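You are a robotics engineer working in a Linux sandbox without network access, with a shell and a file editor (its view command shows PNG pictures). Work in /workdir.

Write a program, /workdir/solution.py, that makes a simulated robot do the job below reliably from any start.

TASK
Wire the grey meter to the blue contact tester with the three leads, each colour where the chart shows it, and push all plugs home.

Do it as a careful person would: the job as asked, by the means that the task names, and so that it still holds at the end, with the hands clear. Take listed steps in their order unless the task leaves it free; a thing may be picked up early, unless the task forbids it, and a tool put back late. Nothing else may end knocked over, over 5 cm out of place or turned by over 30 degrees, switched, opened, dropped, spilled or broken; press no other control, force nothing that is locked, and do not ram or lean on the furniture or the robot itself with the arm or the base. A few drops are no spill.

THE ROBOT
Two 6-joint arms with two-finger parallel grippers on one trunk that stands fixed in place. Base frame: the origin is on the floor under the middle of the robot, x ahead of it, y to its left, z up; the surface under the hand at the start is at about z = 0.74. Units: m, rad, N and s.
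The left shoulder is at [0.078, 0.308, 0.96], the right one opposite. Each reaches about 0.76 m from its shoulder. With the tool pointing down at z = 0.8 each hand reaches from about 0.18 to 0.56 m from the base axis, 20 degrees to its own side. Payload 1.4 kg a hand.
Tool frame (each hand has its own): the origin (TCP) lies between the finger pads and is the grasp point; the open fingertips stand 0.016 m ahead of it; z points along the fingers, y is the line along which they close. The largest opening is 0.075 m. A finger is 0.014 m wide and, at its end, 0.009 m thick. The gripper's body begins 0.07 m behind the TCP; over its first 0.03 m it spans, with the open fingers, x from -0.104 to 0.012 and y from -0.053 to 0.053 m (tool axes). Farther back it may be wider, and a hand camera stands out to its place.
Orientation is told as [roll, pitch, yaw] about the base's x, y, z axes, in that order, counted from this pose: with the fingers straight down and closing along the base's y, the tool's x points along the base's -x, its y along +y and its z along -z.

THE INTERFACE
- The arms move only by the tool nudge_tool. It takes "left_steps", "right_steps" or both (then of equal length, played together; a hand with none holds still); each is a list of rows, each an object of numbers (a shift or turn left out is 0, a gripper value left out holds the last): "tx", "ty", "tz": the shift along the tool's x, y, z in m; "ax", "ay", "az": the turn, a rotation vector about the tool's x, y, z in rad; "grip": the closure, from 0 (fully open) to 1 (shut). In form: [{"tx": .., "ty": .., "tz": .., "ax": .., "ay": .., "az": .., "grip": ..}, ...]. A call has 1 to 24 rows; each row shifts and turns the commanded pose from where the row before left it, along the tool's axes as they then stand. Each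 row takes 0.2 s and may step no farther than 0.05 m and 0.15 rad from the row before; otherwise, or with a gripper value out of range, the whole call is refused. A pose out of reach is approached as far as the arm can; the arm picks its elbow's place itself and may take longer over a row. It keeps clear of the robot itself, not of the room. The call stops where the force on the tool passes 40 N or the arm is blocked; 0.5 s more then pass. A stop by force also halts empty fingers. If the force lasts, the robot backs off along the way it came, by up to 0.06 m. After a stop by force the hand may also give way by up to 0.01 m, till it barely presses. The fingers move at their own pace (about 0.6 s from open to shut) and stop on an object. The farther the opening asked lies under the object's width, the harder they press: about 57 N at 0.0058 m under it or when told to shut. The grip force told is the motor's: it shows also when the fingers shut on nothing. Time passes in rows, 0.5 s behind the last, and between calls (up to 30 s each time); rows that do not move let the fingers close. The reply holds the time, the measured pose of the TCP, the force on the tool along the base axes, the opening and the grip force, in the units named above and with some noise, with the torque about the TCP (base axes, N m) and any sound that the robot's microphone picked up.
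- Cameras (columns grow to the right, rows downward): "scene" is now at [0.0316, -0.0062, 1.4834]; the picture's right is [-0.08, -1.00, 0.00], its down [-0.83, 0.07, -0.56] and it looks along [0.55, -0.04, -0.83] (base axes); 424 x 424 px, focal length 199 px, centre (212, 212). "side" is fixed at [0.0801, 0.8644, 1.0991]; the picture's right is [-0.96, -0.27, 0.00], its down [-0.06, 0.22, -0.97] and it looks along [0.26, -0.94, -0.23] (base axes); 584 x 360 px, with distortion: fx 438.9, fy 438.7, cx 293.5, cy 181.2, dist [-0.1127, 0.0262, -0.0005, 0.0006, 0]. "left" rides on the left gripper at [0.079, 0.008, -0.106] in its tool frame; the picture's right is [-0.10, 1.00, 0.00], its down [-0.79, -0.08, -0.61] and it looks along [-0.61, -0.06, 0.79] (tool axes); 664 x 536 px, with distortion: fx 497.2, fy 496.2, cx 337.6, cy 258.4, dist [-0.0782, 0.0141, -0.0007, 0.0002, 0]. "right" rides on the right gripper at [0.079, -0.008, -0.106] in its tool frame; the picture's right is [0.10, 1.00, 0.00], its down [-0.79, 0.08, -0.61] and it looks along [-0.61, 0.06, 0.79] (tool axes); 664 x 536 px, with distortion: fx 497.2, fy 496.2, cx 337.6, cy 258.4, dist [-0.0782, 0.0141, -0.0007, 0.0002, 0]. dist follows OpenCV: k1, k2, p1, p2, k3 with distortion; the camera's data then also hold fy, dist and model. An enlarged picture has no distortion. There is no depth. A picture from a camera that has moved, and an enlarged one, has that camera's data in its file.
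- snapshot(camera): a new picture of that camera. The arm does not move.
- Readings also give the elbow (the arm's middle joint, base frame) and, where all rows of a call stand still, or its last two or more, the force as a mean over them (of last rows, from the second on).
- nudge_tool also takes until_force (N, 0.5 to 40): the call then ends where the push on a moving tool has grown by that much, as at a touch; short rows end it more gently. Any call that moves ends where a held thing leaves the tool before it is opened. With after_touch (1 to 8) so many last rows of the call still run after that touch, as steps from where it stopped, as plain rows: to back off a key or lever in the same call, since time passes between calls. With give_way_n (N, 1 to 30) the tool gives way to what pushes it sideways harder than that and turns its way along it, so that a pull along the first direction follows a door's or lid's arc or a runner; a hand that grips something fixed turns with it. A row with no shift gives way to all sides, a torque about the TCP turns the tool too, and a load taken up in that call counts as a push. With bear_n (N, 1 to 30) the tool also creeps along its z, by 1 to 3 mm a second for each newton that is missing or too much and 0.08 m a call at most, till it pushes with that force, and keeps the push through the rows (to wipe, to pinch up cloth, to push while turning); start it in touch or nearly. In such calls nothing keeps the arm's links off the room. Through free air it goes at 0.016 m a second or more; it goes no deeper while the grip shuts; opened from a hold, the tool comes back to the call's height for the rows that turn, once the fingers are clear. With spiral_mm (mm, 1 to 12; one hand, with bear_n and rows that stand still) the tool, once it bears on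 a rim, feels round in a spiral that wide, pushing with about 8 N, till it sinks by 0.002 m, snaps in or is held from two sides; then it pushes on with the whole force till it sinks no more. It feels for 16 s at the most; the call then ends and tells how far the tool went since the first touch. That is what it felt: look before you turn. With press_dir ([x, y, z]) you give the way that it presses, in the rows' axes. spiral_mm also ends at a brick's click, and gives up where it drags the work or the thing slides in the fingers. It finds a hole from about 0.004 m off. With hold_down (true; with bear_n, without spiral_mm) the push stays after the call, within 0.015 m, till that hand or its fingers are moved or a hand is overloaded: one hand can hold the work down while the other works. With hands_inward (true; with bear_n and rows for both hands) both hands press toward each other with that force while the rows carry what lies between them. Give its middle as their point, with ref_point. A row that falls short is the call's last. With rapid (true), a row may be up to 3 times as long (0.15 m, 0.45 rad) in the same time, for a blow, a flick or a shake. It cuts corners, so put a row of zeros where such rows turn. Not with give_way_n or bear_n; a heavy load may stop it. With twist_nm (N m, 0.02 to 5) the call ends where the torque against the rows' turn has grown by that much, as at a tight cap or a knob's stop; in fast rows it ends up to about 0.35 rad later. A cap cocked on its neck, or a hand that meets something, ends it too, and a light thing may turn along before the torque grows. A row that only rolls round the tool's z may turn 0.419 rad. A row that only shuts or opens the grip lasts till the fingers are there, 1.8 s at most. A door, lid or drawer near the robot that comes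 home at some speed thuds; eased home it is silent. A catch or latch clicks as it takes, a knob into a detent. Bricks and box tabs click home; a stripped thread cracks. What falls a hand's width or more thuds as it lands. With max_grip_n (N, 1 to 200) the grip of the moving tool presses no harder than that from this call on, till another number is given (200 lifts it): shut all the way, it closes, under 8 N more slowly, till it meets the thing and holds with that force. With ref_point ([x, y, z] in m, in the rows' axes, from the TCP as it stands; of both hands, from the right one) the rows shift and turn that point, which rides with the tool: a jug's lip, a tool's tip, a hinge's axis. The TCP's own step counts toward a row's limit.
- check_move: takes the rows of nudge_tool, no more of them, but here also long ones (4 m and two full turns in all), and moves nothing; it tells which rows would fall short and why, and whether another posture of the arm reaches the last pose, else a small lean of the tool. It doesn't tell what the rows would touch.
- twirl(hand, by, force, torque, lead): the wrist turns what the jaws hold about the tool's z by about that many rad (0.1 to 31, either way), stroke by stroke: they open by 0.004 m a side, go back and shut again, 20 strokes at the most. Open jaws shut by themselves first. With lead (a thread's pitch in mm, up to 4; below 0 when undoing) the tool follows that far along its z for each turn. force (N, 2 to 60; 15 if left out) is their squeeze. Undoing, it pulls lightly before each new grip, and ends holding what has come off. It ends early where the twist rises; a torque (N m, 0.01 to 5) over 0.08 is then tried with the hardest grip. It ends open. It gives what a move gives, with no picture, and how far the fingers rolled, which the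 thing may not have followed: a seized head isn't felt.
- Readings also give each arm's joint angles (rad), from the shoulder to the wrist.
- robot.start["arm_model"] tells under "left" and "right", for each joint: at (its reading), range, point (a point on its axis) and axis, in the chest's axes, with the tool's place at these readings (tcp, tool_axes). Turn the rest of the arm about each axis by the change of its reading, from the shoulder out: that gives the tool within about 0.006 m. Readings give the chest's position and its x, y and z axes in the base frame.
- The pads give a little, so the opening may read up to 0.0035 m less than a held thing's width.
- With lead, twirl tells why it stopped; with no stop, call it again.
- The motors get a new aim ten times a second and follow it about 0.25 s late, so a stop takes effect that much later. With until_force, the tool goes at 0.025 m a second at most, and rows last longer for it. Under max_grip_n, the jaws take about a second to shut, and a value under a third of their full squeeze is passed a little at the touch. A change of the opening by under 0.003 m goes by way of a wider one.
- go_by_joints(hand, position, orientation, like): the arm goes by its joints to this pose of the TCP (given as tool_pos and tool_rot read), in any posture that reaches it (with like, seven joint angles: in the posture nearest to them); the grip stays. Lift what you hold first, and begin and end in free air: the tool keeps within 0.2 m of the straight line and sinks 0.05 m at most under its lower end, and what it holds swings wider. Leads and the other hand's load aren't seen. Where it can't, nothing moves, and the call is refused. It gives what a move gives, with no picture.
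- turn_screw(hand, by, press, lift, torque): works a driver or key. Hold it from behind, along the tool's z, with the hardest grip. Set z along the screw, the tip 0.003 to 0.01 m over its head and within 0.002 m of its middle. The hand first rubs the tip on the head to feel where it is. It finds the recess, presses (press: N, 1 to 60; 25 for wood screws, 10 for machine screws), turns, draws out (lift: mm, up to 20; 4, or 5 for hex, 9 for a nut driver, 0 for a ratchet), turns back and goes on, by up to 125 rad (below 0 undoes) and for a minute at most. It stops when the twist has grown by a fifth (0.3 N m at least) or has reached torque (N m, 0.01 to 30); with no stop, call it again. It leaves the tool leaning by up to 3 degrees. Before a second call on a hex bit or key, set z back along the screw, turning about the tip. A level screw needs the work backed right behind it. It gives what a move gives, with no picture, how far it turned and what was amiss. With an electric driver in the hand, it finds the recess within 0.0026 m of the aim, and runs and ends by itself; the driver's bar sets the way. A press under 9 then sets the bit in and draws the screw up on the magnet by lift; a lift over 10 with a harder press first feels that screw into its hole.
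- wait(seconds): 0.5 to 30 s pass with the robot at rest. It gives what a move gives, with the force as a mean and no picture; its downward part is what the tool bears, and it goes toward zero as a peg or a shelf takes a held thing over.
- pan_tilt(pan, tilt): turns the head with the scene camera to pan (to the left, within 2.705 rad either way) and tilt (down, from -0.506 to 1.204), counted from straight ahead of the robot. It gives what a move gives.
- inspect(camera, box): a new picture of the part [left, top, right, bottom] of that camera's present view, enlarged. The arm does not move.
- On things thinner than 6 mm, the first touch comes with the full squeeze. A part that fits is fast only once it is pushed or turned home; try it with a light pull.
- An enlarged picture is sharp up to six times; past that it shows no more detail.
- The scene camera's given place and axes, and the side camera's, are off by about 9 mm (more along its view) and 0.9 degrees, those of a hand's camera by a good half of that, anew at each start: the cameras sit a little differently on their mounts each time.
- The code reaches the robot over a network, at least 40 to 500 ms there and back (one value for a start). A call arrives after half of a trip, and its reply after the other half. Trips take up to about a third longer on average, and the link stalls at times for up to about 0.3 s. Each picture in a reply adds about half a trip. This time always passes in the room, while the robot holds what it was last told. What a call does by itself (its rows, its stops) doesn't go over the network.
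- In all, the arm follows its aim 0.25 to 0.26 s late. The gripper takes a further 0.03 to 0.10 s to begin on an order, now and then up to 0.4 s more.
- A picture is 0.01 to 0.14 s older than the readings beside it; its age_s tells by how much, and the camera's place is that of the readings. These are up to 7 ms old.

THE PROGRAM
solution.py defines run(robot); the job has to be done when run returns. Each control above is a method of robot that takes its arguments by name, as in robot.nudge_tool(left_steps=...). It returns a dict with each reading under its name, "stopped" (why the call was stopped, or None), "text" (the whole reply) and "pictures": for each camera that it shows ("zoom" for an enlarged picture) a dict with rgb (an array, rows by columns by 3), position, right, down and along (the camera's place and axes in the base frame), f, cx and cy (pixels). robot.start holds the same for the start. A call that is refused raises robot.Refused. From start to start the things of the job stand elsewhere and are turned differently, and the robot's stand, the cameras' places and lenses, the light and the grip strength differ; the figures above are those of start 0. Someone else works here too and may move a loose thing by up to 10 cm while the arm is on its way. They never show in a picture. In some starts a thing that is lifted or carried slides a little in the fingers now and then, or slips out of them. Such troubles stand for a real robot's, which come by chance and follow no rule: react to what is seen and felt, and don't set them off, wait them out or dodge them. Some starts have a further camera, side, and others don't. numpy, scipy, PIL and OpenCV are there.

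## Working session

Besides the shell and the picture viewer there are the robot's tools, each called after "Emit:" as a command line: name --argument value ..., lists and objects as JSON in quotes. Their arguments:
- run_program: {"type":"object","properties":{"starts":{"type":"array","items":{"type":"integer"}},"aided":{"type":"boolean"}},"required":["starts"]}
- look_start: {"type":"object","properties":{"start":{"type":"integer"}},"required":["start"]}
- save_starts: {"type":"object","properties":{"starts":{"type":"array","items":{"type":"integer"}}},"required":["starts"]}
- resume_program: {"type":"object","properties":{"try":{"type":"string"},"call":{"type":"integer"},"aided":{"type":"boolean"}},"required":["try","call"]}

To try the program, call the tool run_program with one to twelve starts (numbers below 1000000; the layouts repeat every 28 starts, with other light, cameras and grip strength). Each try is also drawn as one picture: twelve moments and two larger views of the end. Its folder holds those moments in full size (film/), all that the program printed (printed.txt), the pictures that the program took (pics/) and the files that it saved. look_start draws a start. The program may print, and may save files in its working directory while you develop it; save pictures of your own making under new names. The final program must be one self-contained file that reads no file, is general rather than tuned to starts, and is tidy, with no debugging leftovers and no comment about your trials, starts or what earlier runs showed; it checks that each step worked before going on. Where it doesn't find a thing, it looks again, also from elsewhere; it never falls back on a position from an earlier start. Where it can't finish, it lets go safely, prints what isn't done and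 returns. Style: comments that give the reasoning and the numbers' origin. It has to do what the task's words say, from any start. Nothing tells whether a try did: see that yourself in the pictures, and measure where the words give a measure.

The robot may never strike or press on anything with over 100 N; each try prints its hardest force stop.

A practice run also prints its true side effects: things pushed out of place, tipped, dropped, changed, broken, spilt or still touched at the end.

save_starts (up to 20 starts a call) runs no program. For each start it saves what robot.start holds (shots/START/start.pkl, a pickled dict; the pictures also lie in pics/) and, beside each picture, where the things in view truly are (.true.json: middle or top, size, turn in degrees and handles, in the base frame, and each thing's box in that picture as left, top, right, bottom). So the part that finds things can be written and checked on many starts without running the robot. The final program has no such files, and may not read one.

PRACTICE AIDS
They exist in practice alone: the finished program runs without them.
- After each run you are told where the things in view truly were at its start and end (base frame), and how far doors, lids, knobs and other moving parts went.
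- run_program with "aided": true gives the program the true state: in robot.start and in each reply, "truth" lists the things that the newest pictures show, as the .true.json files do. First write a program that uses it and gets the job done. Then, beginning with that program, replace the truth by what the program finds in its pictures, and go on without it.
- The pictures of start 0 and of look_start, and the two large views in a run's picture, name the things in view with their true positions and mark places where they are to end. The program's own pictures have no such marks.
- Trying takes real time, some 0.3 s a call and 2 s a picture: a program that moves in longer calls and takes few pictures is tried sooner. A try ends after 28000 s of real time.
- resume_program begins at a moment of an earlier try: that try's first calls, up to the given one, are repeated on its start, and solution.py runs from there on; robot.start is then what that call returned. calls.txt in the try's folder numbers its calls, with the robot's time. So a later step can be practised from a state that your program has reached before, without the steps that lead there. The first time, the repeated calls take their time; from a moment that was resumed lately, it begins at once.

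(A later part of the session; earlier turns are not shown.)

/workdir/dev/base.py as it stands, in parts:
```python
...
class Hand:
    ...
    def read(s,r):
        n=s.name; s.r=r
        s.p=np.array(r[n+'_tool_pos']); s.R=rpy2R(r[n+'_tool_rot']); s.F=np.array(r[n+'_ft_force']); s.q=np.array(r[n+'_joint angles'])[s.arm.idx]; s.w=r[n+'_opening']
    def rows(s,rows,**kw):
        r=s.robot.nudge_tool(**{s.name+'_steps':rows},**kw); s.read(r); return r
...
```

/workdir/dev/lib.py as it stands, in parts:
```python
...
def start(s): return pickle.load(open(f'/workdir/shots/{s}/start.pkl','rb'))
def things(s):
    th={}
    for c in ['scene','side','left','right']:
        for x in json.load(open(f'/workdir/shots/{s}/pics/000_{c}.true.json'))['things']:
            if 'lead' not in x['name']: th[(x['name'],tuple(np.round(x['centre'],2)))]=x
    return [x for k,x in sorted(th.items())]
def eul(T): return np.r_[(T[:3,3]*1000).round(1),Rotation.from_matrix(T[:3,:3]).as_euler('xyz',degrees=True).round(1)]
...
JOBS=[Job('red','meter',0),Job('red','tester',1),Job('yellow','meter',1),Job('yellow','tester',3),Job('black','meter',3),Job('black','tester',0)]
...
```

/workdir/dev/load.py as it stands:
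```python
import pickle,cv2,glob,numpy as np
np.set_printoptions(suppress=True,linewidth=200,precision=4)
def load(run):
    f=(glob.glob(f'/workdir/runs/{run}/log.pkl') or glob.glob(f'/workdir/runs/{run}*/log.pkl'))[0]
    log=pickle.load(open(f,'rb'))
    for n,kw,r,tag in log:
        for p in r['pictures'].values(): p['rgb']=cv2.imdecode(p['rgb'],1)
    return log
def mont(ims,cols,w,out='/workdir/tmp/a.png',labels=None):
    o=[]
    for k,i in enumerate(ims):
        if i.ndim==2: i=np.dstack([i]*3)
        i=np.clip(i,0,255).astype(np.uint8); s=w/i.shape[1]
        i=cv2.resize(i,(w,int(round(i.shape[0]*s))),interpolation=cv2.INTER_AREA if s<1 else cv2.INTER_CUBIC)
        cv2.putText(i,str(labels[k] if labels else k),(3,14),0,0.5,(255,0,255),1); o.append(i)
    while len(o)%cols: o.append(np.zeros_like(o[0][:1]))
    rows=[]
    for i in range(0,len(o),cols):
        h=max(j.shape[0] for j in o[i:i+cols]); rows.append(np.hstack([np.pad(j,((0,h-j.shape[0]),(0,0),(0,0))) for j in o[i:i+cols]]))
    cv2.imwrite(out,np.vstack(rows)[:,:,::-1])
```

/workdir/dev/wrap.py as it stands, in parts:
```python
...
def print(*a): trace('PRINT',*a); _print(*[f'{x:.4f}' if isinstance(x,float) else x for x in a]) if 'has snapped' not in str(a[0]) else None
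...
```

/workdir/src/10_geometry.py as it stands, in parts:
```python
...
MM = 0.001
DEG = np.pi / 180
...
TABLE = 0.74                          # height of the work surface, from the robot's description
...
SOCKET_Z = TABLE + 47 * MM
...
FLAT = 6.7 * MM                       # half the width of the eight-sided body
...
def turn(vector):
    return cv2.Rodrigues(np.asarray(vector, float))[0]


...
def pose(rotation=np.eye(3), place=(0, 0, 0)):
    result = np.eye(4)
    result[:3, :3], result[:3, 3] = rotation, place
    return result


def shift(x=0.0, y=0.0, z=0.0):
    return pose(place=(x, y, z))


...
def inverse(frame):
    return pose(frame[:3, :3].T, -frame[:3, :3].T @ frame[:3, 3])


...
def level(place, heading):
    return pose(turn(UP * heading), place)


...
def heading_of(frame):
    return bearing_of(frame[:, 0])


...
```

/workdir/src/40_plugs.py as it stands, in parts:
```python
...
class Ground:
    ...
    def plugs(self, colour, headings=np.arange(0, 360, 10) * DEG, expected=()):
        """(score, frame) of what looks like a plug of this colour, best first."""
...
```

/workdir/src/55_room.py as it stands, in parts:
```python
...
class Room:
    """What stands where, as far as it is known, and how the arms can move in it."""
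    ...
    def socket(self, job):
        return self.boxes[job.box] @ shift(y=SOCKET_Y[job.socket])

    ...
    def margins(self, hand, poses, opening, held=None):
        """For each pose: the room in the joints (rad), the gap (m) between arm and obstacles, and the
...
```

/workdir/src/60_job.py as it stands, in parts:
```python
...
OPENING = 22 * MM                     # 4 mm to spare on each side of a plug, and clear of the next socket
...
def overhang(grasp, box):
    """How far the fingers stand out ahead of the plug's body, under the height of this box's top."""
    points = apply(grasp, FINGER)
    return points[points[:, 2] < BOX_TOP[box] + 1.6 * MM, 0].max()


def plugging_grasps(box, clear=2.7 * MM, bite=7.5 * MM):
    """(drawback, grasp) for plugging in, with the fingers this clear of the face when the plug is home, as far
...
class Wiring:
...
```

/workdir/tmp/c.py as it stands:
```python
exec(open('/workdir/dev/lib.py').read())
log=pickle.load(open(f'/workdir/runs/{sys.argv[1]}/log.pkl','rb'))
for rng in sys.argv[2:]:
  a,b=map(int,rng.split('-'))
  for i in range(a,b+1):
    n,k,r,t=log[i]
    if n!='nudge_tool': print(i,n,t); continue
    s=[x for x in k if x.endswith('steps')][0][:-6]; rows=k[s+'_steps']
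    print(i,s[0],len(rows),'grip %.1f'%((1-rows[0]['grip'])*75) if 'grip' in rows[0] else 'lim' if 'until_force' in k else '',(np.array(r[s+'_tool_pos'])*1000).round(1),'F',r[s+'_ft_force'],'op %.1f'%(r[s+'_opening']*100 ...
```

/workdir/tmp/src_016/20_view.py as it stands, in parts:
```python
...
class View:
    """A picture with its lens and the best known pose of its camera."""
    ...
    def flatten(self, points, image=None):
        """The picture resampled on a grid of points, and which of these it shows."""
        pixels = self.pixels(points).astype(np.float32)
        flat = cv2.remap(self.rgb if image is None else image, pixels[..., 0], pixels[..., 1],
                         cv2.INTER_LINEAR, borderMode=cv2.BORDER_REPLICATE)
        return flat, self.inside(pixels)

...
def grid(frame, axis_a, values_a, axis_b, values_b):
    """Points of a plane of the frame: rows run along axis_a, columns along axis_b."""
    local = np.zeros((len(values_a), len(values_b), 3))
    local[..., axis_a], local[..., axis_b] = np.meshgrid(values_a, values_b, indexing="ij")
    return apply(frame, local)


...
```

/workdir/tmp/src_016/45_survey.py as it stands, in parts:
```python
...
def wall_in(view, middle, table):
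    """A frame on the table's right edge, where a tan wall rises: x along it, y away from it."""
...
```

View /workdir/tmp/a.png

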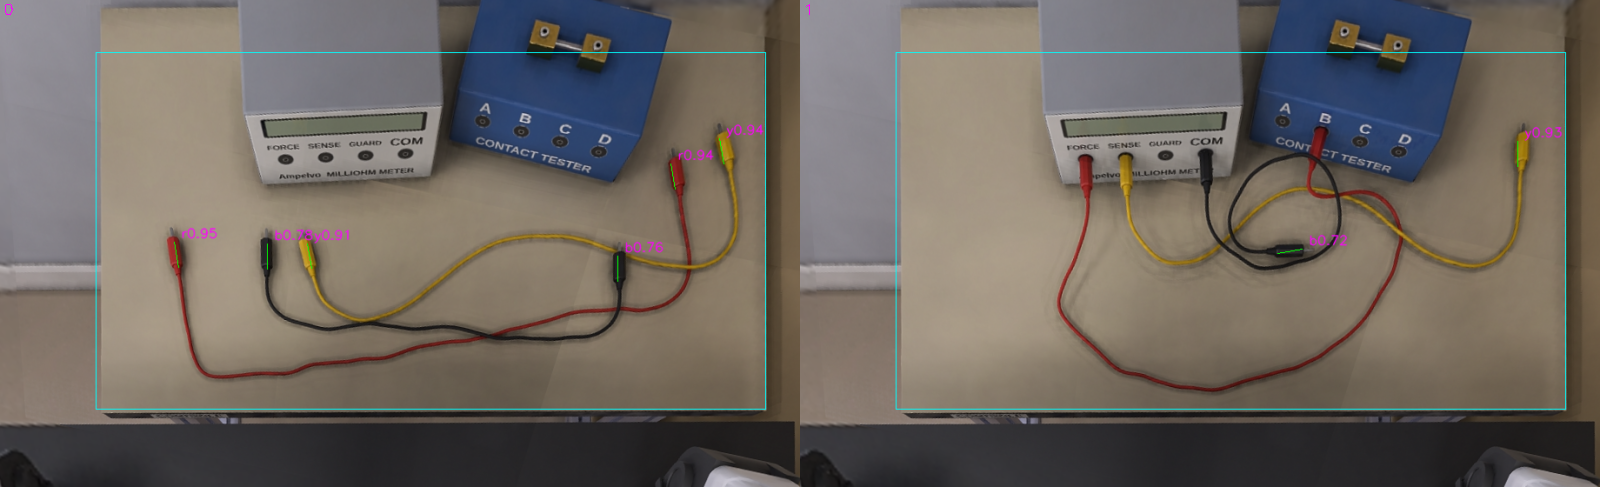

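```bash
cd /workdir && cat tmp/plan1.py | head -30; cat src/30_boxes.py | sed -n 1,30p; cat > dev/truth.py <<'E'
def truth_wiring(s):
    """a Wiring whose room is the truth of this start"""
    class R: pass
    r=R(); r.start=start(s); W=Wiring(r); room=W.room; W.jobs=list(JOBS); W.plugs=[]
    for t in things(s):
        h=(t['yaw']+90)*DEG
        if 'plug' in t['name']: W.plugs.append((t['name'].split()[0],level([*t['centre'][:2],TABLE+FLAT],h)@shift(14*MM)))
        for n in('meter','tester'):
            if n in t['name']: room.boxes[n]=level([*t['centre'][:2],SOCKET_Z],h)@shift(-65*MM)
    m,t=room.boxes['meter'],room.boxes['tester']; mid=level([*(m+t)[:2,3]/2,TABLE],heading_of(m+t))
    v=View(r.start['pictures']['scene']); patch,_=v.flatten(grid(mid,0,np.arange(-0.14,-0.03,0.005),1,np.arange(-0.2,0.2,0.005)))
    wall=wall_in(v,mid,np.median(patch,axis=(0,1))); W.wall_seen=wall is not None
    room.wall=mid@shift(y=-0.39) if wall is None else wall; room.middle=level(mid[:3,3],heading_of(room.wall)); room.front=-0.27
    for h in W.hands: h.levelled=True; h.opening=OPENING
    return W
E
cat > tmp/r2.py <<'E'
exec(open('/workdir/dev/lib.py').read()); exec(open('/workdir/dev/truth.py').read())
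for s in range(28):
    W=truth_wiring(s); room=W.room
    for job in JOBS:
        def best(roll,op):
            out=[]
            for h in W.hands:
                for db,g in plugging_grasps(job.box):
                    sk=room.socket(job); deep=max(overhang(g,job.box)+2.7*MM,0)
                    P=[sk@shift(-b,0,u)@pose(turn([roll*DEG,0,0]))@g for b,u in((deep,0),(30*MM,0),(35*MM,40*MM))]
                    ro,gap,_=(m.min() for m in room.margins(h,P,op))
                    # the gap to everything but the box's own face
                    other=Room(W.hands); other.boxes={k:v for k,v in room.boxes.items() if k!=job.box}; other.wall,other.middle=room.wall,room.middle
                    g2=other.margins(h,P,op)[1].min()
                    if ro>0.03 and gap>-0.02: out.append((round(g2*1000,1),h.side[0],db,round(ro,2),round(gap*1000,1)))
            return out
        o=best(0,OPENING); good=[x for x in o if x[0]>10 and x[2]<1]
        if not good:
            print(s,tuple(job),W.wall_seen)
            for roll in(0,10,20,30,-10,-20): 
                o=best(roll,18*MM); print('    ',roll,[tuple(map(lambda v: v if isinstance(v,str) else float(v),x)) for x in sorted(o,reverse=True)[:5]])
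E
python tmp/r2.py
```

```text
exec(open('dev/lib.py').read())
np.set_printoptions(precision=0)
def trace(*a): pass
class R: pass
def world(s):
    r=R(); r.start=start(s); W=Wiring(r); T=things(s); room=W.room
    whole=View(r.start['pictures']['scene'])
    for n in('meter','tester'):
        t=[x for x in T if n in x['name']]
        if t: f=level(t[0]['centre'],(t[0]['yaw']+90)*DEG)@shift(-.065); f[2,3]=SOCKET_Z; room.boxes[n]=f
    if 'meter' not in room.boxes: room.boxes['meter']=room.boxes['tester']@shift(0,.235)
    m,t=room.boxes['meter'],room.boxes['tester']; h={1:-45,16:-48,20:-45,24:-45,8:48}.get(s,0)
    room.middle=level([*(m+t)[:2,3]/2,TABLE],h*DEG); room.wall=room.middle@shift(y=-.39)
    for H in W.hands: H.levelled=True
    W.jobs=[Job(c,b,i) for c,ss in dict(red=(0,1),yellow=(1,3),black=(3,0)).items() for b,i in zip(('meter','tester'),ss)]
    P=[(x['name'].split()[0],level([*x['centre'][:2],TABLE+FLAT],(x['yaw']+90)*DEG)@shift(.0135)) for x in T if 'plug' in x['name']]
    return W,P
if __name__=='__main__':
  for s in range(28):
    W,P=world(s); out=f'{s}: '; t0=time.time()
    for c,f in P:
        job=[j for j in W.jobs if j.colour==c and j.box==('meter' if (inverse(W.room.middle)@f)[1,3]>0 else 'tester')][0]
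        p=W.plan(job,f,W.hands,('plug','carry'))
        out+=f'{c[0]}{job.box[0]}:'+('NONE ' if p is None else f"{p.hand.side[0]}{'' if p.kind=='plug' else 'R'}{np.degrees(np.arccos(-p.grasp[2,2])):.0f}/{p.skew/DEG:.0f}({p.cost:.1f}) ")
        if p is None or p.kind!='plug':
            if all(W.plugging_strain(H,job,g)==np.inf for H in W.hands for _,g in plugging_grasps(job.box)): out+='NOSOCKET '
    print(out,round(time.time()-t0,1))
# ---------------------------------------------------------------- seeing the boxes

def socket_rows(view, middle, reach):
    """(score, frame) of every row of four dark discs at the sockets' height, best first."""
    span = np.arange(-reach, reach, MM)
    points = grid(shift(middle[0], middle[1], SOCKET_Z), 0, span, 1, span)
    flat, shown = view.flatten(points)
    light = np.log(flat.max(2) + 10)
    # On this level plane an upright disc is drawn out along the line of sight by 1 / slope.
    sight = np.r_[middle[:2], SOCKET_Z] - view.frame[:3, 3]
    slope, along = -sight[2] / np.linalg.norm(sight[:2]), unit(sight[:2])
    x, y = np.mgrid[-30:31, -30:31]
    a, b = (x * along[0] + y * along[1]) * slope, y * along[0] - x * along[1]
    radius, sector = np.hypot(a, b), np.floor(np.arctan2(a, b) / (np.pi / 3)) % 6
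    # A disc (8.4 mm) is darker than the face in every direction, which a letter or a lead is not.
    around = np.min([mean_under(light, (radius > 10.5) & (radius < 13) & (sector == i))
                     for i in range(6)], axis=0)
    within = np.max([mean_under(light, (radius > 3) & (radius < 7) & (sector // 2 == i))
                     for i in range(3)], axis=0)
    found = peaks((around - within) * shown, 0.2, 15, 40)
    spots = np.array([points[row, column] for row, column, _ in found]).reshape(-1, 3)
    rows = []
    for i, j in itertools.combinations(range(len(spots)), 2):
        # A hand camera that is not yet levelled misjudges the pitch by up to a fifth.
        if 0.8 < np.linalg.norm(spots[i] - spots[j]) / (3 * PITCH) < 1.25:
            gaps = np.linalg.norm(np.linspace(spots[i], spots[j], 4)[:, None] - spots, axis=2)
            if gaps.min(1).max() < 4 * MM:
                four = gaps.argmin(1)
                centre, inward = spots[four].mean(0), unit(np.cross(spots[i] - spots[j], UP))
                if inward @ (centre - view.frame[:3, 3]) < 0:
1 ('yellow', 'tester', 3) False
     0 [(14.9, 'r', 2.0, 0.74, 1.7), (14.0, 'r', 1.5, 0.72, 2.4), (-9.2, 'r', 0.3, 0.38, -9.2), (-11.1, 'r', 0.0, 0.3, -11.1), (-11.7, 'r', 0.15, 0.22, -11.7)]
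     10 [(5.1, 'r', 2.0, 0.72, -2.3), (4.5, 'r', 1.5, 0.7, -1.5), (-11.4, 'r', 0.15, 0.2, -11.4), (-15.0, 'r', 0.3, 0.36, -15.0), (-16.7, 'r', 0.0, 0.28, -16.7)]
     20 [(-0.1, 'r', 2.0, 0.72, -2.5), (-1.6, 'r', 1.5, 0.7, -2.4), (-14.8, 'r', 0.15, 0.2, -14.8), (-18.0, 'r', 0.0, 0.27, -18.0)]
     30 [(1.0, 'r', 2.0, 0.74, -5.6), (-0.7, 'r', 1.5, 0.72, -5.0), (-16.1, 'r', 0.15, 0.2, -16.1), (-17.2, 'r', 0.0, 0.28, -17.2)]
     -10 [(24.8, 'r', 2.0, 0.77, -2.4), (23.5, 'r', 1.5, 0.76, -2.4), (-1.1, 'r', 0.3, 0.42, -1.1), (-5.0, 'r', 0.0, 0.33, -5.0), (-7.5, 'r', 0.15, 0.26, -7.5)]
     -20 [(36.1, 'r', 2.0, 0.83, -8.0), (34.7, 'r', 1.5, 0.81, -7.1), (7.3, 'r', 0.3, 0.47, 2.7), (1.6, 'r', 0.0, 0.38, 1.6), (-2.8, 'r', 0.15, 0.3, -2.8)]
2 ('black', 'tester', 0) False
     0 [(10.7, 'r', 0.15, 0.71, 2.7), (10.7, 'l', 0.15, 0.3, 2.7), (10.4, 'r', 0.0, 0.63, 2.7), (10.4, 'l', 0.0, 0.22, 2.7), (10.3, 'r', 2.0, 0.23, 1.7)]
     10 [(18.8, 'r', 2.0, 0.35, -2.4), (18.8, 'r', 1.5, 0.36, -2.4), (18.3, 'r', 0.0, 0.75, 2.7), (18.3, 'l', 0.0, 0.1, 2.7), (18.2, 'r', 0.15, 0.82, 2.7)]
     20 [(21.9, 'r', 2.0, 0.46, -8.0), (21.8, 'r', 1.5, 0.47, -7.1), (21.3, 'r', 0.3, 0.78, 2.7), (20.4, 'r', 0.0, 0.85, 2.7), (19.4, 'r', 0.15, 0.92, 2.7)]
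     30 [(26.4, 'r', 1.5, 0.57, -13.0), (26.3, 'r', 2.0, 0.55, -13.1), (25.2, 'r', 0.3, 0.88, -2.9), (24.5, 'r', 0.0, 0.92, -0.3), (23.8, 'r', 0.15, 0.86, 1.8)]
     -10 [(0.7, 'r', 0.15, 0.6, 0.7), (0.7, 'l', 0.15, 0.41, 0.7), (0.0, 'r', 2.0, 0.11, -2.3), (-0.1, 'r', 1.5, 0.12, -1.5), (-0.2, 'r', 0.3, 0.43, -0.2)]
     -20 [(-9.1, 'r', 0.3, 0.3, -9.1), (-9.1, 'l', 0.3, 0.37, -9.1), (-9.4, 'r', 0.0, 0.39, -9.4), (-9.4, 'l', 0.0, 0.45, -9.4), (-10.3, 'r', 0.15, 0.48, -10.3)]
3 ('black', 'meter', 3) True
     0 [(7.4, 'r', 0.0, 0.91, 2.7), (7.4, 'l', 0.0, 0.24, 2.7)]
     10 [(3.6, 'r', 0.0, 0.87, 2.7), (3.6, 'l', 0.0, 0.05, 2.7)]
     20 [(-3.1, 'r', 0.0, 0.84, -3.1)]
     30 [(-5.3, 'r', 0.0, 0.82, -5.3)]
     -10 [(12.0, 'r', 0.0, 0.89, 2.7), (12.0, 'l', 0.0, 0.41, 2.7)]
     -20 [(14.6, 'r', 0.0, 0.84, 2.7), (14.6, 'l', 0.0, 0.59, 2.7)]Traceback (most recent call last):
  File "/workdir/tmp/r2.py", line 3, in <module>
    W=truth_wiring(s); room=W.room
  File "<string>", line 10, in truth_wiring
KeyError: 'meter'
```

```bash
cd /workdir && python - <<'E'
s=open('dev/truth.py').read()
s=s.replace("    m,t=room.boxes","    if 'meter' not in room.boxes: room.boxes['meter']=room.boxes['tester']@shift(0,.235); print(s,'no meter')\n    m,t=room.boxes")
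a=s.index("    v=View("); b=s.index("    for h in W.hands")
s=s[:a]+"    room.middle=level(mid[:3,3],{1:-45,16:-48,20:-45,24:-45,8:48}.get(s,0)*DEG); room.wall=room.middle@shift(y=-.385); room.front=-0.27; W.wall_seen=0\n"+s[b:]
open('dev/truth.py','w').write(s)
s=open('tmp/r2.py').read()
a=s.index("            print(s,tuple(job)")
s=s[:a]+"""            print(s,job.box,job.socket,' | '.join(f"{roll}: "+' '.join(f'{x[1]}{x[2]}:{x[0]:.0f}/{x[4]:.0f}' for x in sorted(best(roll,OPENING),key=lambda x:-min(x[0],x[4]+10)+x[2])[:1]) for roll in(0,10,20,25,-10,-20,-25)))\n"""
open('tmp/r2.py','w').write(s)
E
python tmp/r2.py
```

```text
1 tester 3 0: r1.5:14/2 | 10: r2:5/-1 | 20: r2:-0/-3 | 25: r1.5:-1/-4 | -10: r1.5:24/-2 | -20: r0.3:7/3 | -25: r0.3:12/1
2 tester 0 0: l0.15:9/3 | 10: l0:16/3 | 20: r0:20/3 | 25: r0:20/3 | -10: l0.15:-1/-1 | -20: l0.3:-10/-10 | -25: l0.3:-15/-15
3 meter 3 0: l0:6/3 | 10: l0:2/2 | 20: r0:-4/-4 | 25: r0:-5/-5 | -10: l0:10/3 | -20: l0:14/3 | -25: l0:15/1
5 no meter
8 meter 0 0: l0:9/3 | 10: l0:14/3 | 20: l0:19/3 | 25: l0:21/1 | -10: l0:6/3 | -20:  | -25: 
16 no meter
16 tester 3 0: r2:9/2 | 10: r2:3/-1 | 20: r2:-1/-3 | 25: r2:-2/-5 | -10: r1.5:8/-2 | -20: r1.5:10/-8 | -25: r1.5:15/-12
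19 tester 0 0: l0.15:3/3 | 10: l0:8/3 | 20: r0:12/3 | 25: r0:14/3 | -10: l0:-6/-6 | -20: l0.15:-12/-12 | -25: l0:-18/-18
20 tester 3 0: r2:9/2 | 10: r2:3/-1 | 20: r2:-5/-5 | 25: r2:-9/-9 | -10: r2:6/-2 | -20: r1.5:4/-8 | -25: r1.5:6/-12
24 tester 3 0: r2:9/2 | 10: r2:3/-1 | 20: r2:-3/-3 | 25: r2:-5/-5 | -10: r2:8/-2 | -20: r1.5:7/-8 | -25: r1.5:7/-12
25 no meter
26 no meter
```

```bash
cd /workdir && cat > tmp/r3.py <<'E'
exec(open('/workdir/dev/lib.py').read()); exec(open('/workdir/dev/truth.py').read())
import os
for run in sorted(os.listdir('runs')):
    if run[:3] not in('015','016','017'): continue
    s=int(run.split('start')[1])%28
    if s in(5,16,25,26): continue
    log=pickle.load(open(f'runs/{run}/log.pkl','rb')); T=truth_wiring(s).room.boxes; rows=[]
    for n,k,r,t in log:
        st=r.get('state')
        if st and len(st['boxes'])==2 and t=='see_plug':
            b=st['boxes']; rows.append(np.r_[eul(inverse(T['meter'])@b['meter'])[[0,1,5]],eul(inverse(T['tester'])@b['tester'])[[0,1,5]]])
    print(run,*[r for r in np.array(rows)[[0,len(rows)//2,-1]]])
E
python tmp/r3.py
```

```text
015_start14 [ 3.8 -8.7  0.1  4.7 -0.8 -0.3] [ 3.8 -8.7  0.1  7.3 -3.1 -0.3] [ 3.9 -7.6  0.1  5.6 -1.6 -0.3]
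015_start2 [ 9.3  1.8 -1.   4.7  4.1  0. ] [ 5.  -1.2 -1.   4.5  3.9  0. ] [ 7.5  2.3 -1.   4.5  3.9  0. ]
015_start20 [ 2.4  1.2 -0.3  4.  -1.5 -0.3] [ 2.   0.4 -0.3  3.9 -4.8 -0.3] [ 2.   0.4 -0.3  3.9 -4.8 -0.3]
015_start3 [11.   5.7  1.5  4.2  1.4  0.9] [ 9.5  2.4  1.5  4.9 -1.8  0.9] [10.   0.8  1.5  4.8  0.6  0.9]
016_start29 [1.6 6.4 1.6 1.  4.  1.5] [-0.7  2.2  1.6 -0.8 -0.5  1.5] [2.5 3.7 1.6 4.3 2.9 1.5]
016_start30 [ 2.   6.2  0.7 -1.1  6.1  1.3] [ 3.5  2.8  0.7 -0.1  2.3  1.3] [5.2 2.2 0.7 0.5 6.  1.3]
016_start36 [-0.4 -2.7 -0.6 -5.7 -6.2 -1.4] [ 1.3  2.1 -0.6 -5.7 -6.2 -1.4] [ 2.4  3.8 -0.6 -3.1 -2.5 -1.4]
016_start48 [-2.  -0.4 -0.8 -1.8 -3.1 -0.7] [-2.5 -1.  -0.8 -1.8 -3.1 -0.7] [ -3.   -0.1  -0.8   2.6 -11.1  -0.7]
016_start52 [-2.6  1.3  0.9 -2.8  0.8 -0.2] [-0.8 -0.8  0.9  0.   0.7 -0.2] [-1.6 -0.6  0.9  0.  -1.  -0.2]
017_start36 [-0.2 -1.3 -0.1 -5.5 -4.6 -0.7] [ 2.3  2.9 -0.1 -5.5 -4.6 -0.7] [ 2.3  2.9 -0.1 -3.9 -4.8 -0.7]
017_start38 [ -5.3 -13.6  -0.6   0.1   0.5  -0.7] [ -8.6 -14.7  -0.6   1.   -0.9  -0.7] [ -5.3 -11.6  -0.6   1.   -0.9  -0.7]
017_start46 [  4.2 -10.9  -1.2   0.1   1.1  -0.5] [ 4.  -5.4 -1.2  3.8  3.5 -0.5] [ 3.9 -6.8 -1.2  0.7  0.  -0.5]
017_start47 [ -5.9 -12.3   0.7  -2.8   3.9   0.2] [ -3.4 -11.8   0.7   0.1   1.5   0.2] [ -3.4 -11.8   0.7   0.1   1.5   0.2]
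017_start48 [-2.3  0.7 -0.4 -2.2 -3.  -1.1] [-1.7  0.7 -0.4 -2.2 -3.  -1.1] [ -1.7   0.7  -0.4   2.3 -11.   -1.1]
```

```bash
cd /workdir && sed -n 30,152p src/30_boxes.py; cat dev/ed.py; grep -n "sag" src/*.py dev/*.py | cut -c1-140
```

```text
                if inward @ (centre - view.frame[:3, 3]) < 0:
                    inward, four = -inward, four[::-1]
                frame = level(centre, bearing_of(inward))
                rows.append((min(found[k][2] for k in four), frame, view.pixels(spots[four])))
    return sorted(rows, key=lambda row: -row[0])


def face_name(view, frame):
    """Which box a face belongs to, by the colour between its sockets."""
    between = apply(frame, [[0, y, z] for y in (-PITCH, 0, PITCH) for z in (-8 * MM, 0)])
    red, _, blue = np.median(sample(view.rgb, view.pixels(between)), axis=0)
    return "tester" if blue > 1.8 * red else "meter"      # about 3 for the blue, 1.1 for the grey


def fit_frame(view, frame, model, pixels, scale, slack):
    """The frame that puts the model's points on these pixels. Points off by much more than scale
    count little; slack (rad, m) is how far the given frame is trusted."""
    def misses(six):
        off = (view.pixels(apply(frame @ twist(six), model)) - pixels) / scale
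        soft = off / (1 + (off ** 2).sum(1, keepdims=True)) ** 0.4
        return np.r_[soft.ravel(), six / np.repeat(slack, 3)]
    return frame @ twist(least_squares(misses, np.zeros(6), x_scale=np.repeat(slack, 3)).x)


def fit_rings(view, frame, pixels):
    """A face's full pose from the outlines of its four discs, or None if they do not fit."""
    centres = np.c_[np.zeros(4), SOCKET_Y, np.zeros(4)]
    frame = fit_frame(view, frame, centres, pixels, 3.0, (0.1, 0.05))
    angles = np.linspace(0, 2 * np.pi, 48, endpoint=False)
    spokes = np.c_[0 * angles, np.cos(angles), np.sin(angles)]
    for reach in (2.5 * MM, 1.5 * MM, 1.2 * MM):
        radii = RING + np.linspace(-reach, reach, 41)
        lines = centres[:, None, None] + spokes[None, :, None] * radii[None, None, :, None]
        # Blue is the channel in which both faces are lighter than the discs.
        profiles = sample(view.rgb[..., 2], view.pixels(apply(frame, lines)))
        edge, _ = summit(gaussian_filter1d(profiles, 3, order=1))
        rim = centres[:, None] + spokes * np.interp(edge, np.arange(41), radii)[..., None]
        seen = view.pixels(apply(frame, rim))

        def misses(x):                # blur moves the outline alike all round: x[6] takes that up
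            face = frame @ twist(x)
            local = apply(inverse(face), view.on_plane(seen, face[:3, 3], face[:3, 0]))
            return (np.linalg.norm(local - centres[:, None], axis=2) - RING - x[6]).ravel() / (0.1 * MM)
        fit = least_squares(misses, np.zeros(7), loss="cauchy", x_scale=[0.01] * 3 + [MM] * 4)
        frame = frame @ twist(fit.x)
    return frame if np.abs(fit.fun).reshape(4, -1).mean(1).max() < 2.5 else None


class Face:
    """A box's front as first seen, cut into patches. Once plugs and fingers hide the discs, the
    lettering still tells where the face is."""

    STEP = MM / 3
    HALF = 18                         # a patch is 12 mm wide: about one letter

    def __init__(self, view, frame):
        self.heights = np.arange(32 * MM, -42 * MM, -self.STEP)
        self.widths = np.arange(95 * MM, -95 * MM, -self.STEP)
        flat, shown = view.flatten(grid(frame, 2, self.heights, 1, self.widths))
        self.image = cv2.GaussianBlur(flat.mean(2), (0, 0), 1.0)
        size = 2 * self.HALF + 1
        whole = cv2.erode(shown.astype(np.uint8), np.ones((size, size)), borderValue=0)
        detail = cv2.cornerMinEigenVal(self.image, size - 10) * whole
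        self.spots = [spot[:2] for spot in peaks(detail, 0.12 * detail.max(), 16, 90)]

    def matches(self, view, frame, reach):
        """The patches that show again within reach of where the frame puts them."""
        pad, half = int(reach / self.STEP), self.HALF
        heights = self.heights[0] - self.STEP * np.arange(-pad, len(self.heights) + pad)
        widths = self.widths[0] - self.STEP * np.arange(-pad, len(self.widths) + pad)
        flat, shown = view.flatten(grid(frame, 2, heights, 1, widths))
        image = cv2.GaussianBlur(flat.mean(2), (0, 0), 1.0)
        model, seen = [], []
        for row, column in self.spots:
            patch = self.image[row - half:row + half + 1, column - half:column + half + 1]
            window = image[row - half:row + half + 2 * pad + 1, column - half:column + half + 2 * pad + 1]
            score = cv2.matchTemplate(window, patch, cv2.TM_CCOEFF_NORMED)
            i, j = np.unravel_index(score.argmax(), score.shape)
            whole = shown[row + i - half:row + i + half + 1, column + j - half:column + j + half + 1].all()
            if score[i, j] > 0.8 and whole and 0 < min(i, j) and max(i, j) < 2 * pad:
                model.append([0, self.widths[column], self.heights[row]])
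                seen.append([0, self.widths[column] - self.STEP * (summit(score[i])[0] - pad),
                             self.heights[row] - self.STEP * (summit(score[:, j])[0] - pad)])
        return np.reshape(model, (-1, 3)), np.reshape(seen, (-1, 3))

    def track(self, view, frame, reach):
        """The face's pose, if it lies within reach of this frame; else None."""
        pixel = np.linalg.norm(frame[:3, 3] - view.frame[:3, 3]) / view.focal[0]
        for reach, scale in ((reach, 1.5 * MM), (3 * MM, 0.4 * MM), (1.5 * MM, 0.15 * MM)):
            model, seen = self.matches(view, frame, reach)
            if len(model) < 8:
                return None
            pixels = view.pixels(apply(frame, seen))
            # Discs and letters repeat, so start from the shift that most patches agree on.
            moves = seen - model
            agree = np.linalg.norm(moves[:, None] - moves, axis=2) < 4 * MM
            frame = frame @ shift(*np.median(moves[agree[agree.sum(1).argmax()]], axis=0))
            frame = fit_frame(view, frame, model, pixels, scale / pixel, (3 * DEG, 20 * MM))
        good = np.linalg.norm(view.pixels(apply(frame, model)) - pixels, axis=1) * pixel < 0.35 * MM
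        # A pose needs points that are spread both ways over the face.
        if good.sum() < 8 or np.any(np.ptp(model[good, 1:], axis=0) < (40 * MM, 15 * MM)):
            return None
        return frame

    def search(self, view, frame):
        """The face's rough pose after its box was shifted by up to 0.12 m and turned by up to 25 degrees
        from this frame; None if the picture does not show it."""
        def details(image):           # light and shade over more than a letter's width do not count
            return np.clip(image - cv2.GaussianBlur(image, (0, 0), 4), -25, 25)
        pattern = details(cv2.resize(self.image, None, fx=1 / 6, fy=1 / 6, interpolation=cv2.INTER_AREA))
        heights = self.heights[3] - 2 * MM * np.arange(-25, pattern.shape[0] + 25)
        widths = self.widths[3] - 2 * MM * np.arange(-65, pattern.shape[1] + 65)
        pixels = 2 * MM * view.focal[0] / distance(frame, view.frame)
        grey, best = cv2.GaussianBlur(view.rgb.mean(2), (0, 0), 0.4 * pixels), (0.35, None)
        for depth, heading in itertools.product(np.arange(-120, 121, 20) * MM, np.arange(-24, 25, 6) * DEG):
            plane = frame @ level([depth, 0, 0], heading)
            flat = details(view.flatten(grid(plane, 2, heights, 1, widths), grey)[0])
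            _, score, _, (column, row) = cv2.minMaxLoc(cv2.matchTemplate(flat, pattern, cv2.TM_CCOEFF_NORMED))
            if score > best[0]:
                best = score, plane @ shift(0, (65 - column) * 2 * MM, (25 - row) * 2 * MM)
        return best[1]


def sub(f,a,b,n=1):
    f='/workdir/src/'+f; s=open(f).read(); assert s.count(a)>=1,(f,a); assert n==0 or s.count(a)==n,(f,a,s.count(a)); open(f,'w').write(s.replace(a,b))
def between(f,a,b,new):
    """replace from the start of a up to (not including) b"""
    f='/workdir/src/'+f; s=open(f).read(); i=s.index(a); j=s.index(b,i) if b else len(s); open(f,'w').write(s[:i]+new+s[j:])
src/50_arm.py:86:    readings (tilt, sag) and the camera's place on the gripper (mount)."""
src/50_arm.py:91:        self.tilt, self.sag, self.levelled = np.eye(3), 0.0, False
src/50_arm.py:109:        return pose(self.tilt @ self.read[:3, :3], self.read[:3, 3] - UP * self.sag)
src/50_arm.py:114:        read[..., 2, 3] += self.sag
src/50_arm.py:122:        self.tilt, self.sag, self.levelled = fix @ self.tilt, self.sag + place[2] - SOCKET_Z, True
src/55_room.py:135:            across[:, :3, :3], across[:, 2, 3] = hand.tilt @ across[:, :3, :3], across[:, 2, 3] - hand.sag
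dev/e3.py:26:    fix=box@inverse(fr); true=fix@H.pose; H.sag+=H.pose[2,3]-true[2,3]; box[:2,3]+=(H.pose-true)[:2,3]; H.tilt=fix[:3,:3]@H.til
dev/e3.py:27:    print('tilt',turn_of(H.tilt)/DEG,H.sag*1000,eul(box))
dev/e4.py:18:        fix=box@inverse(fr); true=fix@H.pose; H.sag+=H.pose[2,3]-true[2,3]; box[:2,3]+=(H.pose-true)[:2,3]; H.tilt=fix[:3,:3]@H
dev/e5.py:13:    fix=box@inverse(fr); true=fix@H.pose; H.sag+=H.pose[2,3]-true[2,3]; box[:2,3]+=(H.pose-true)[:2,3]; H.tilt=fix[:3,:3]@H.til
dev/e5.py:46:    pickle.dump(dict(box=box,sock=sock,held=held,face=face.__dict__,H={k:v for k,v in H.__dict__.items() if k in('tilt','sag','
dev/lib.py:53:            h=hands[st['side']=='right']; h.tilt,h.sag,h.levelled=st['tilt'],st['sag'],True; h.mount=inverse(st['pose'])@st['f
dev/wrap.py:14:    v=_look(self,at); _R[0].log[-1][2]['state']=dict(frame=v.frame,pose=self.pose,held=self.held,opening=self.opening,tilt=se
```

```bash
cd /workdir && grep -n "STOP" runs/01[5-7]*/trace.txt | cut -c1-200 | sed 's/stopped in row//; s/the force on the tool changed by as much as was asked; the commanded pose now lies on the row.s line, as far along as the tool got/FORCE/' ; python tmp/c.py 017_start48 456-463 506-512; python tmp/c.py 017_start46 203-210 245-251
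```

```text
runs/015_start20/trace.txt:119:[280] STOP  1 (right hand): the force on the tool passed its limit at 48 N (the readings are from after the stop); the commanded pose is now the measured o
runs/016_start36/trace.txt:1:[2] STOP  6 (right hand): the arm was blocked (forearm on something outside); the commanded pose is now the measured one [-2.6  1.3 -0.2]
runs/016_start36/trace.txt:3:[4] STOP  5 (right hand): the arm was blocked (forearm on something outside); the commanded pose is now the measured one [0.6 2.3 0.8]
runs/017_start36/trace.txt:259:[494] STOP  1 (left hand): the held thing left the tool; the commanded pose is now the measured one [0.  1.1 0.3]
runs/017_start38/trace.txt:325:[496] STOP  1 (right hand): the force on the tool changed by as much as was asked; the commanded pose now lies on the row's line, as far along as the tool 
runs/017_start38/trace.txt:327:[497] STOP  1 (right hand): the force on the tool changed by as much as was asked; the commanded pose now lies on the row's line, as far along as the tool 
runs/017_start46/trace.txt:134:[208] STOP  7 (right hand): the force on the tool changed by as much as was asked; the commanded pose now lies on the row's line, as far along as the tool 
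runs/017_start46/trace.txt:145:[231] STOP  1 (right hand): the held thing left the tool; the commanded pose is now the measured one [-0.7 -0.4  0.6]
runs/017_start46/trace.txt:156:[250] STOP  7 (right hand): the force on the tool changed by as much as was asked; the commanded pose now lies on the row's line, as far along as the tool 
runs/017_start47/trace.txt:427:[964] STOP  1 (left hand): the held thing left the tool; the commanded pose is now the measured one [-0.4  0.4  2.1]
runs/017_start47/trace.txt:503:[1220] STOP  1 (left hand): the held thing left the tool; the commanded pose is now the measured one [-0.8  0.3  0.3]
runs/017_start48/trace.txt:221:[462] STOP  14 (right hand): the force on the tool changed by as much as was asked; the commanded pose now lies on the row's line, as far along as the tool
runs/017_start48/trace.txt:243:[511] STOP  9 (right hand): the force on the tool changed by as much as was asked; the commanded pose now lies on the row's line, as far along as the tool 
456 r 1  [ 281.7 -344.6  756.9] F [0.2, -0.1, 0.5] op 21.8 0.1  
457 r 1  [ 282.6 -344.3  757. ] F [-1.8, -0.8, 0.8] op 21.8 0.2  
458 r 1  [ 282.9 -344.3  756.5] F [-1.2, -0.6, 3.8] op 21.8 0.0  
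459 r 1  [ 283.  -344.3  756.2] F [-1.0, -0.8, 7.0] op 21.7 0.0  
460 r 1  [ 282.9 -344.3  756.3] F [0.0, -0.4, 5.8] op 21.7 0.1  
461 r 1 grip 2.0 [ 282.7 -340.7  756. ] F [0.6, 1.7, 3.6] op 4.3 16.5  
462 r 18 lim [ 332.6 -254.3  760.8] F [1.5, -2.1, 0.3] op 4.2 16.2 stopped in row 14 (right hand): the force on the tool changed by as mu 
463 r 1 grip 26.0 [ 329.7 -251.6  761.6] F [-0.6, -1.0, 0.6] op 26.4 0.1  
506 r 1  [ 350.  -264.6  759.3] F [1.1, 0.4, 0.7] op 22.6 0.0  
507 r 1  [ 349.3 -264.6  758.4] F [-1.8, -0.1, 2.3] op 22.6 0.1  
508 r 1  [ 349.3 -264.7  758. ] F [-3.0, -0.4, 7.5] op 22.5 0.1  
509 r 1  [ 349.2 -264.2  758.2] F [-0.2, -0.2, 5.9] op 22.6 0.0  
510 r 1 grip 2.0 [ 351.7 -261.1  757.7] F [-0.4, 0.2, 3.4] op 3.4 13.3  
511 r 17 lim [ 394.1 -234.1  764.5] F [1.0, -1.7, 0.5] op 3.4 12.9 stopped in row 9 (right hand): the force on the tool changed by as muc 
512 r 1 grip 26.0 [ 394.5 -229.   763.8] F [0.2, -0.2, 0.3] op 26.3 0.1  
203 r 2  [387.7 -22.9 772. ] F [-2.0, -1.6, 1.5] op 21.9 0.0  
204 r 2  [387.5 -24.5 761.4] F [0.3, -0.3, 0.9] op 21.9 0.1  
205 r 2  [387.3 -26.3 754.1] F [-2.9, 0.4, 10.2] op 21.9 0.5  
206 r 1  [387.3 -26.3 754.1] F [-2.6, 0.9, 10.3] op 21.7 0.3  
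207 r 1 grip 2.0 [387.5 -26.5 754. ] F [-3.1, -1.8, 10.7] op 2.5 53.6  
208 r 10 lim [365.3 -21.2 762.7] F [1.7, 0.6, -0.7] op 3.7 10.5 stopped in row 7 (right hand): the force on the tool changed by as muc 
209 r 1 grip 26.0 [364.5 -15.6 761.6] F [-1.5, -1.4, 0.0] op 25.5 0.6  
210 r 3  [363.4  -9.9 794.3] F [0.2, -0.2, -0.6] op 25.5 0.1  
245 r 2  [367.8 -31.9 771. ] F [-0.6, -1.1, 0.8] op 21.4 0.0  
246 r 1  [368.5 -31.1 762.1] F [1.6, 1.3, 0.3] op 21.4 0.0  
247 r 2  [368.9 -31.8 753.9] F [-3.2, -1.6, 11.1] op 21.5 0.1  
248 r 1  [369.2 -32.  753.9] F [-4.1, -2.0, 11.3] op 21.5 0.1  
249 r 1 grip 2.0 [370.9 -30.3 753.8] F [-2.2, -0.1, 11.1] op 3.9 16.2  
250 r 8 lim [351.1 -27.6 761.8] F [1.6, -0.9, -0.5] op 4.2 15.4 stopped in row 7 (right hand): the force on the tool changed by as muc 
251 r 1 grip 26.0 [349.6 -22.4 760.7] F [-0.3, -0.1, -0.4] op 26.0 0.1  
```

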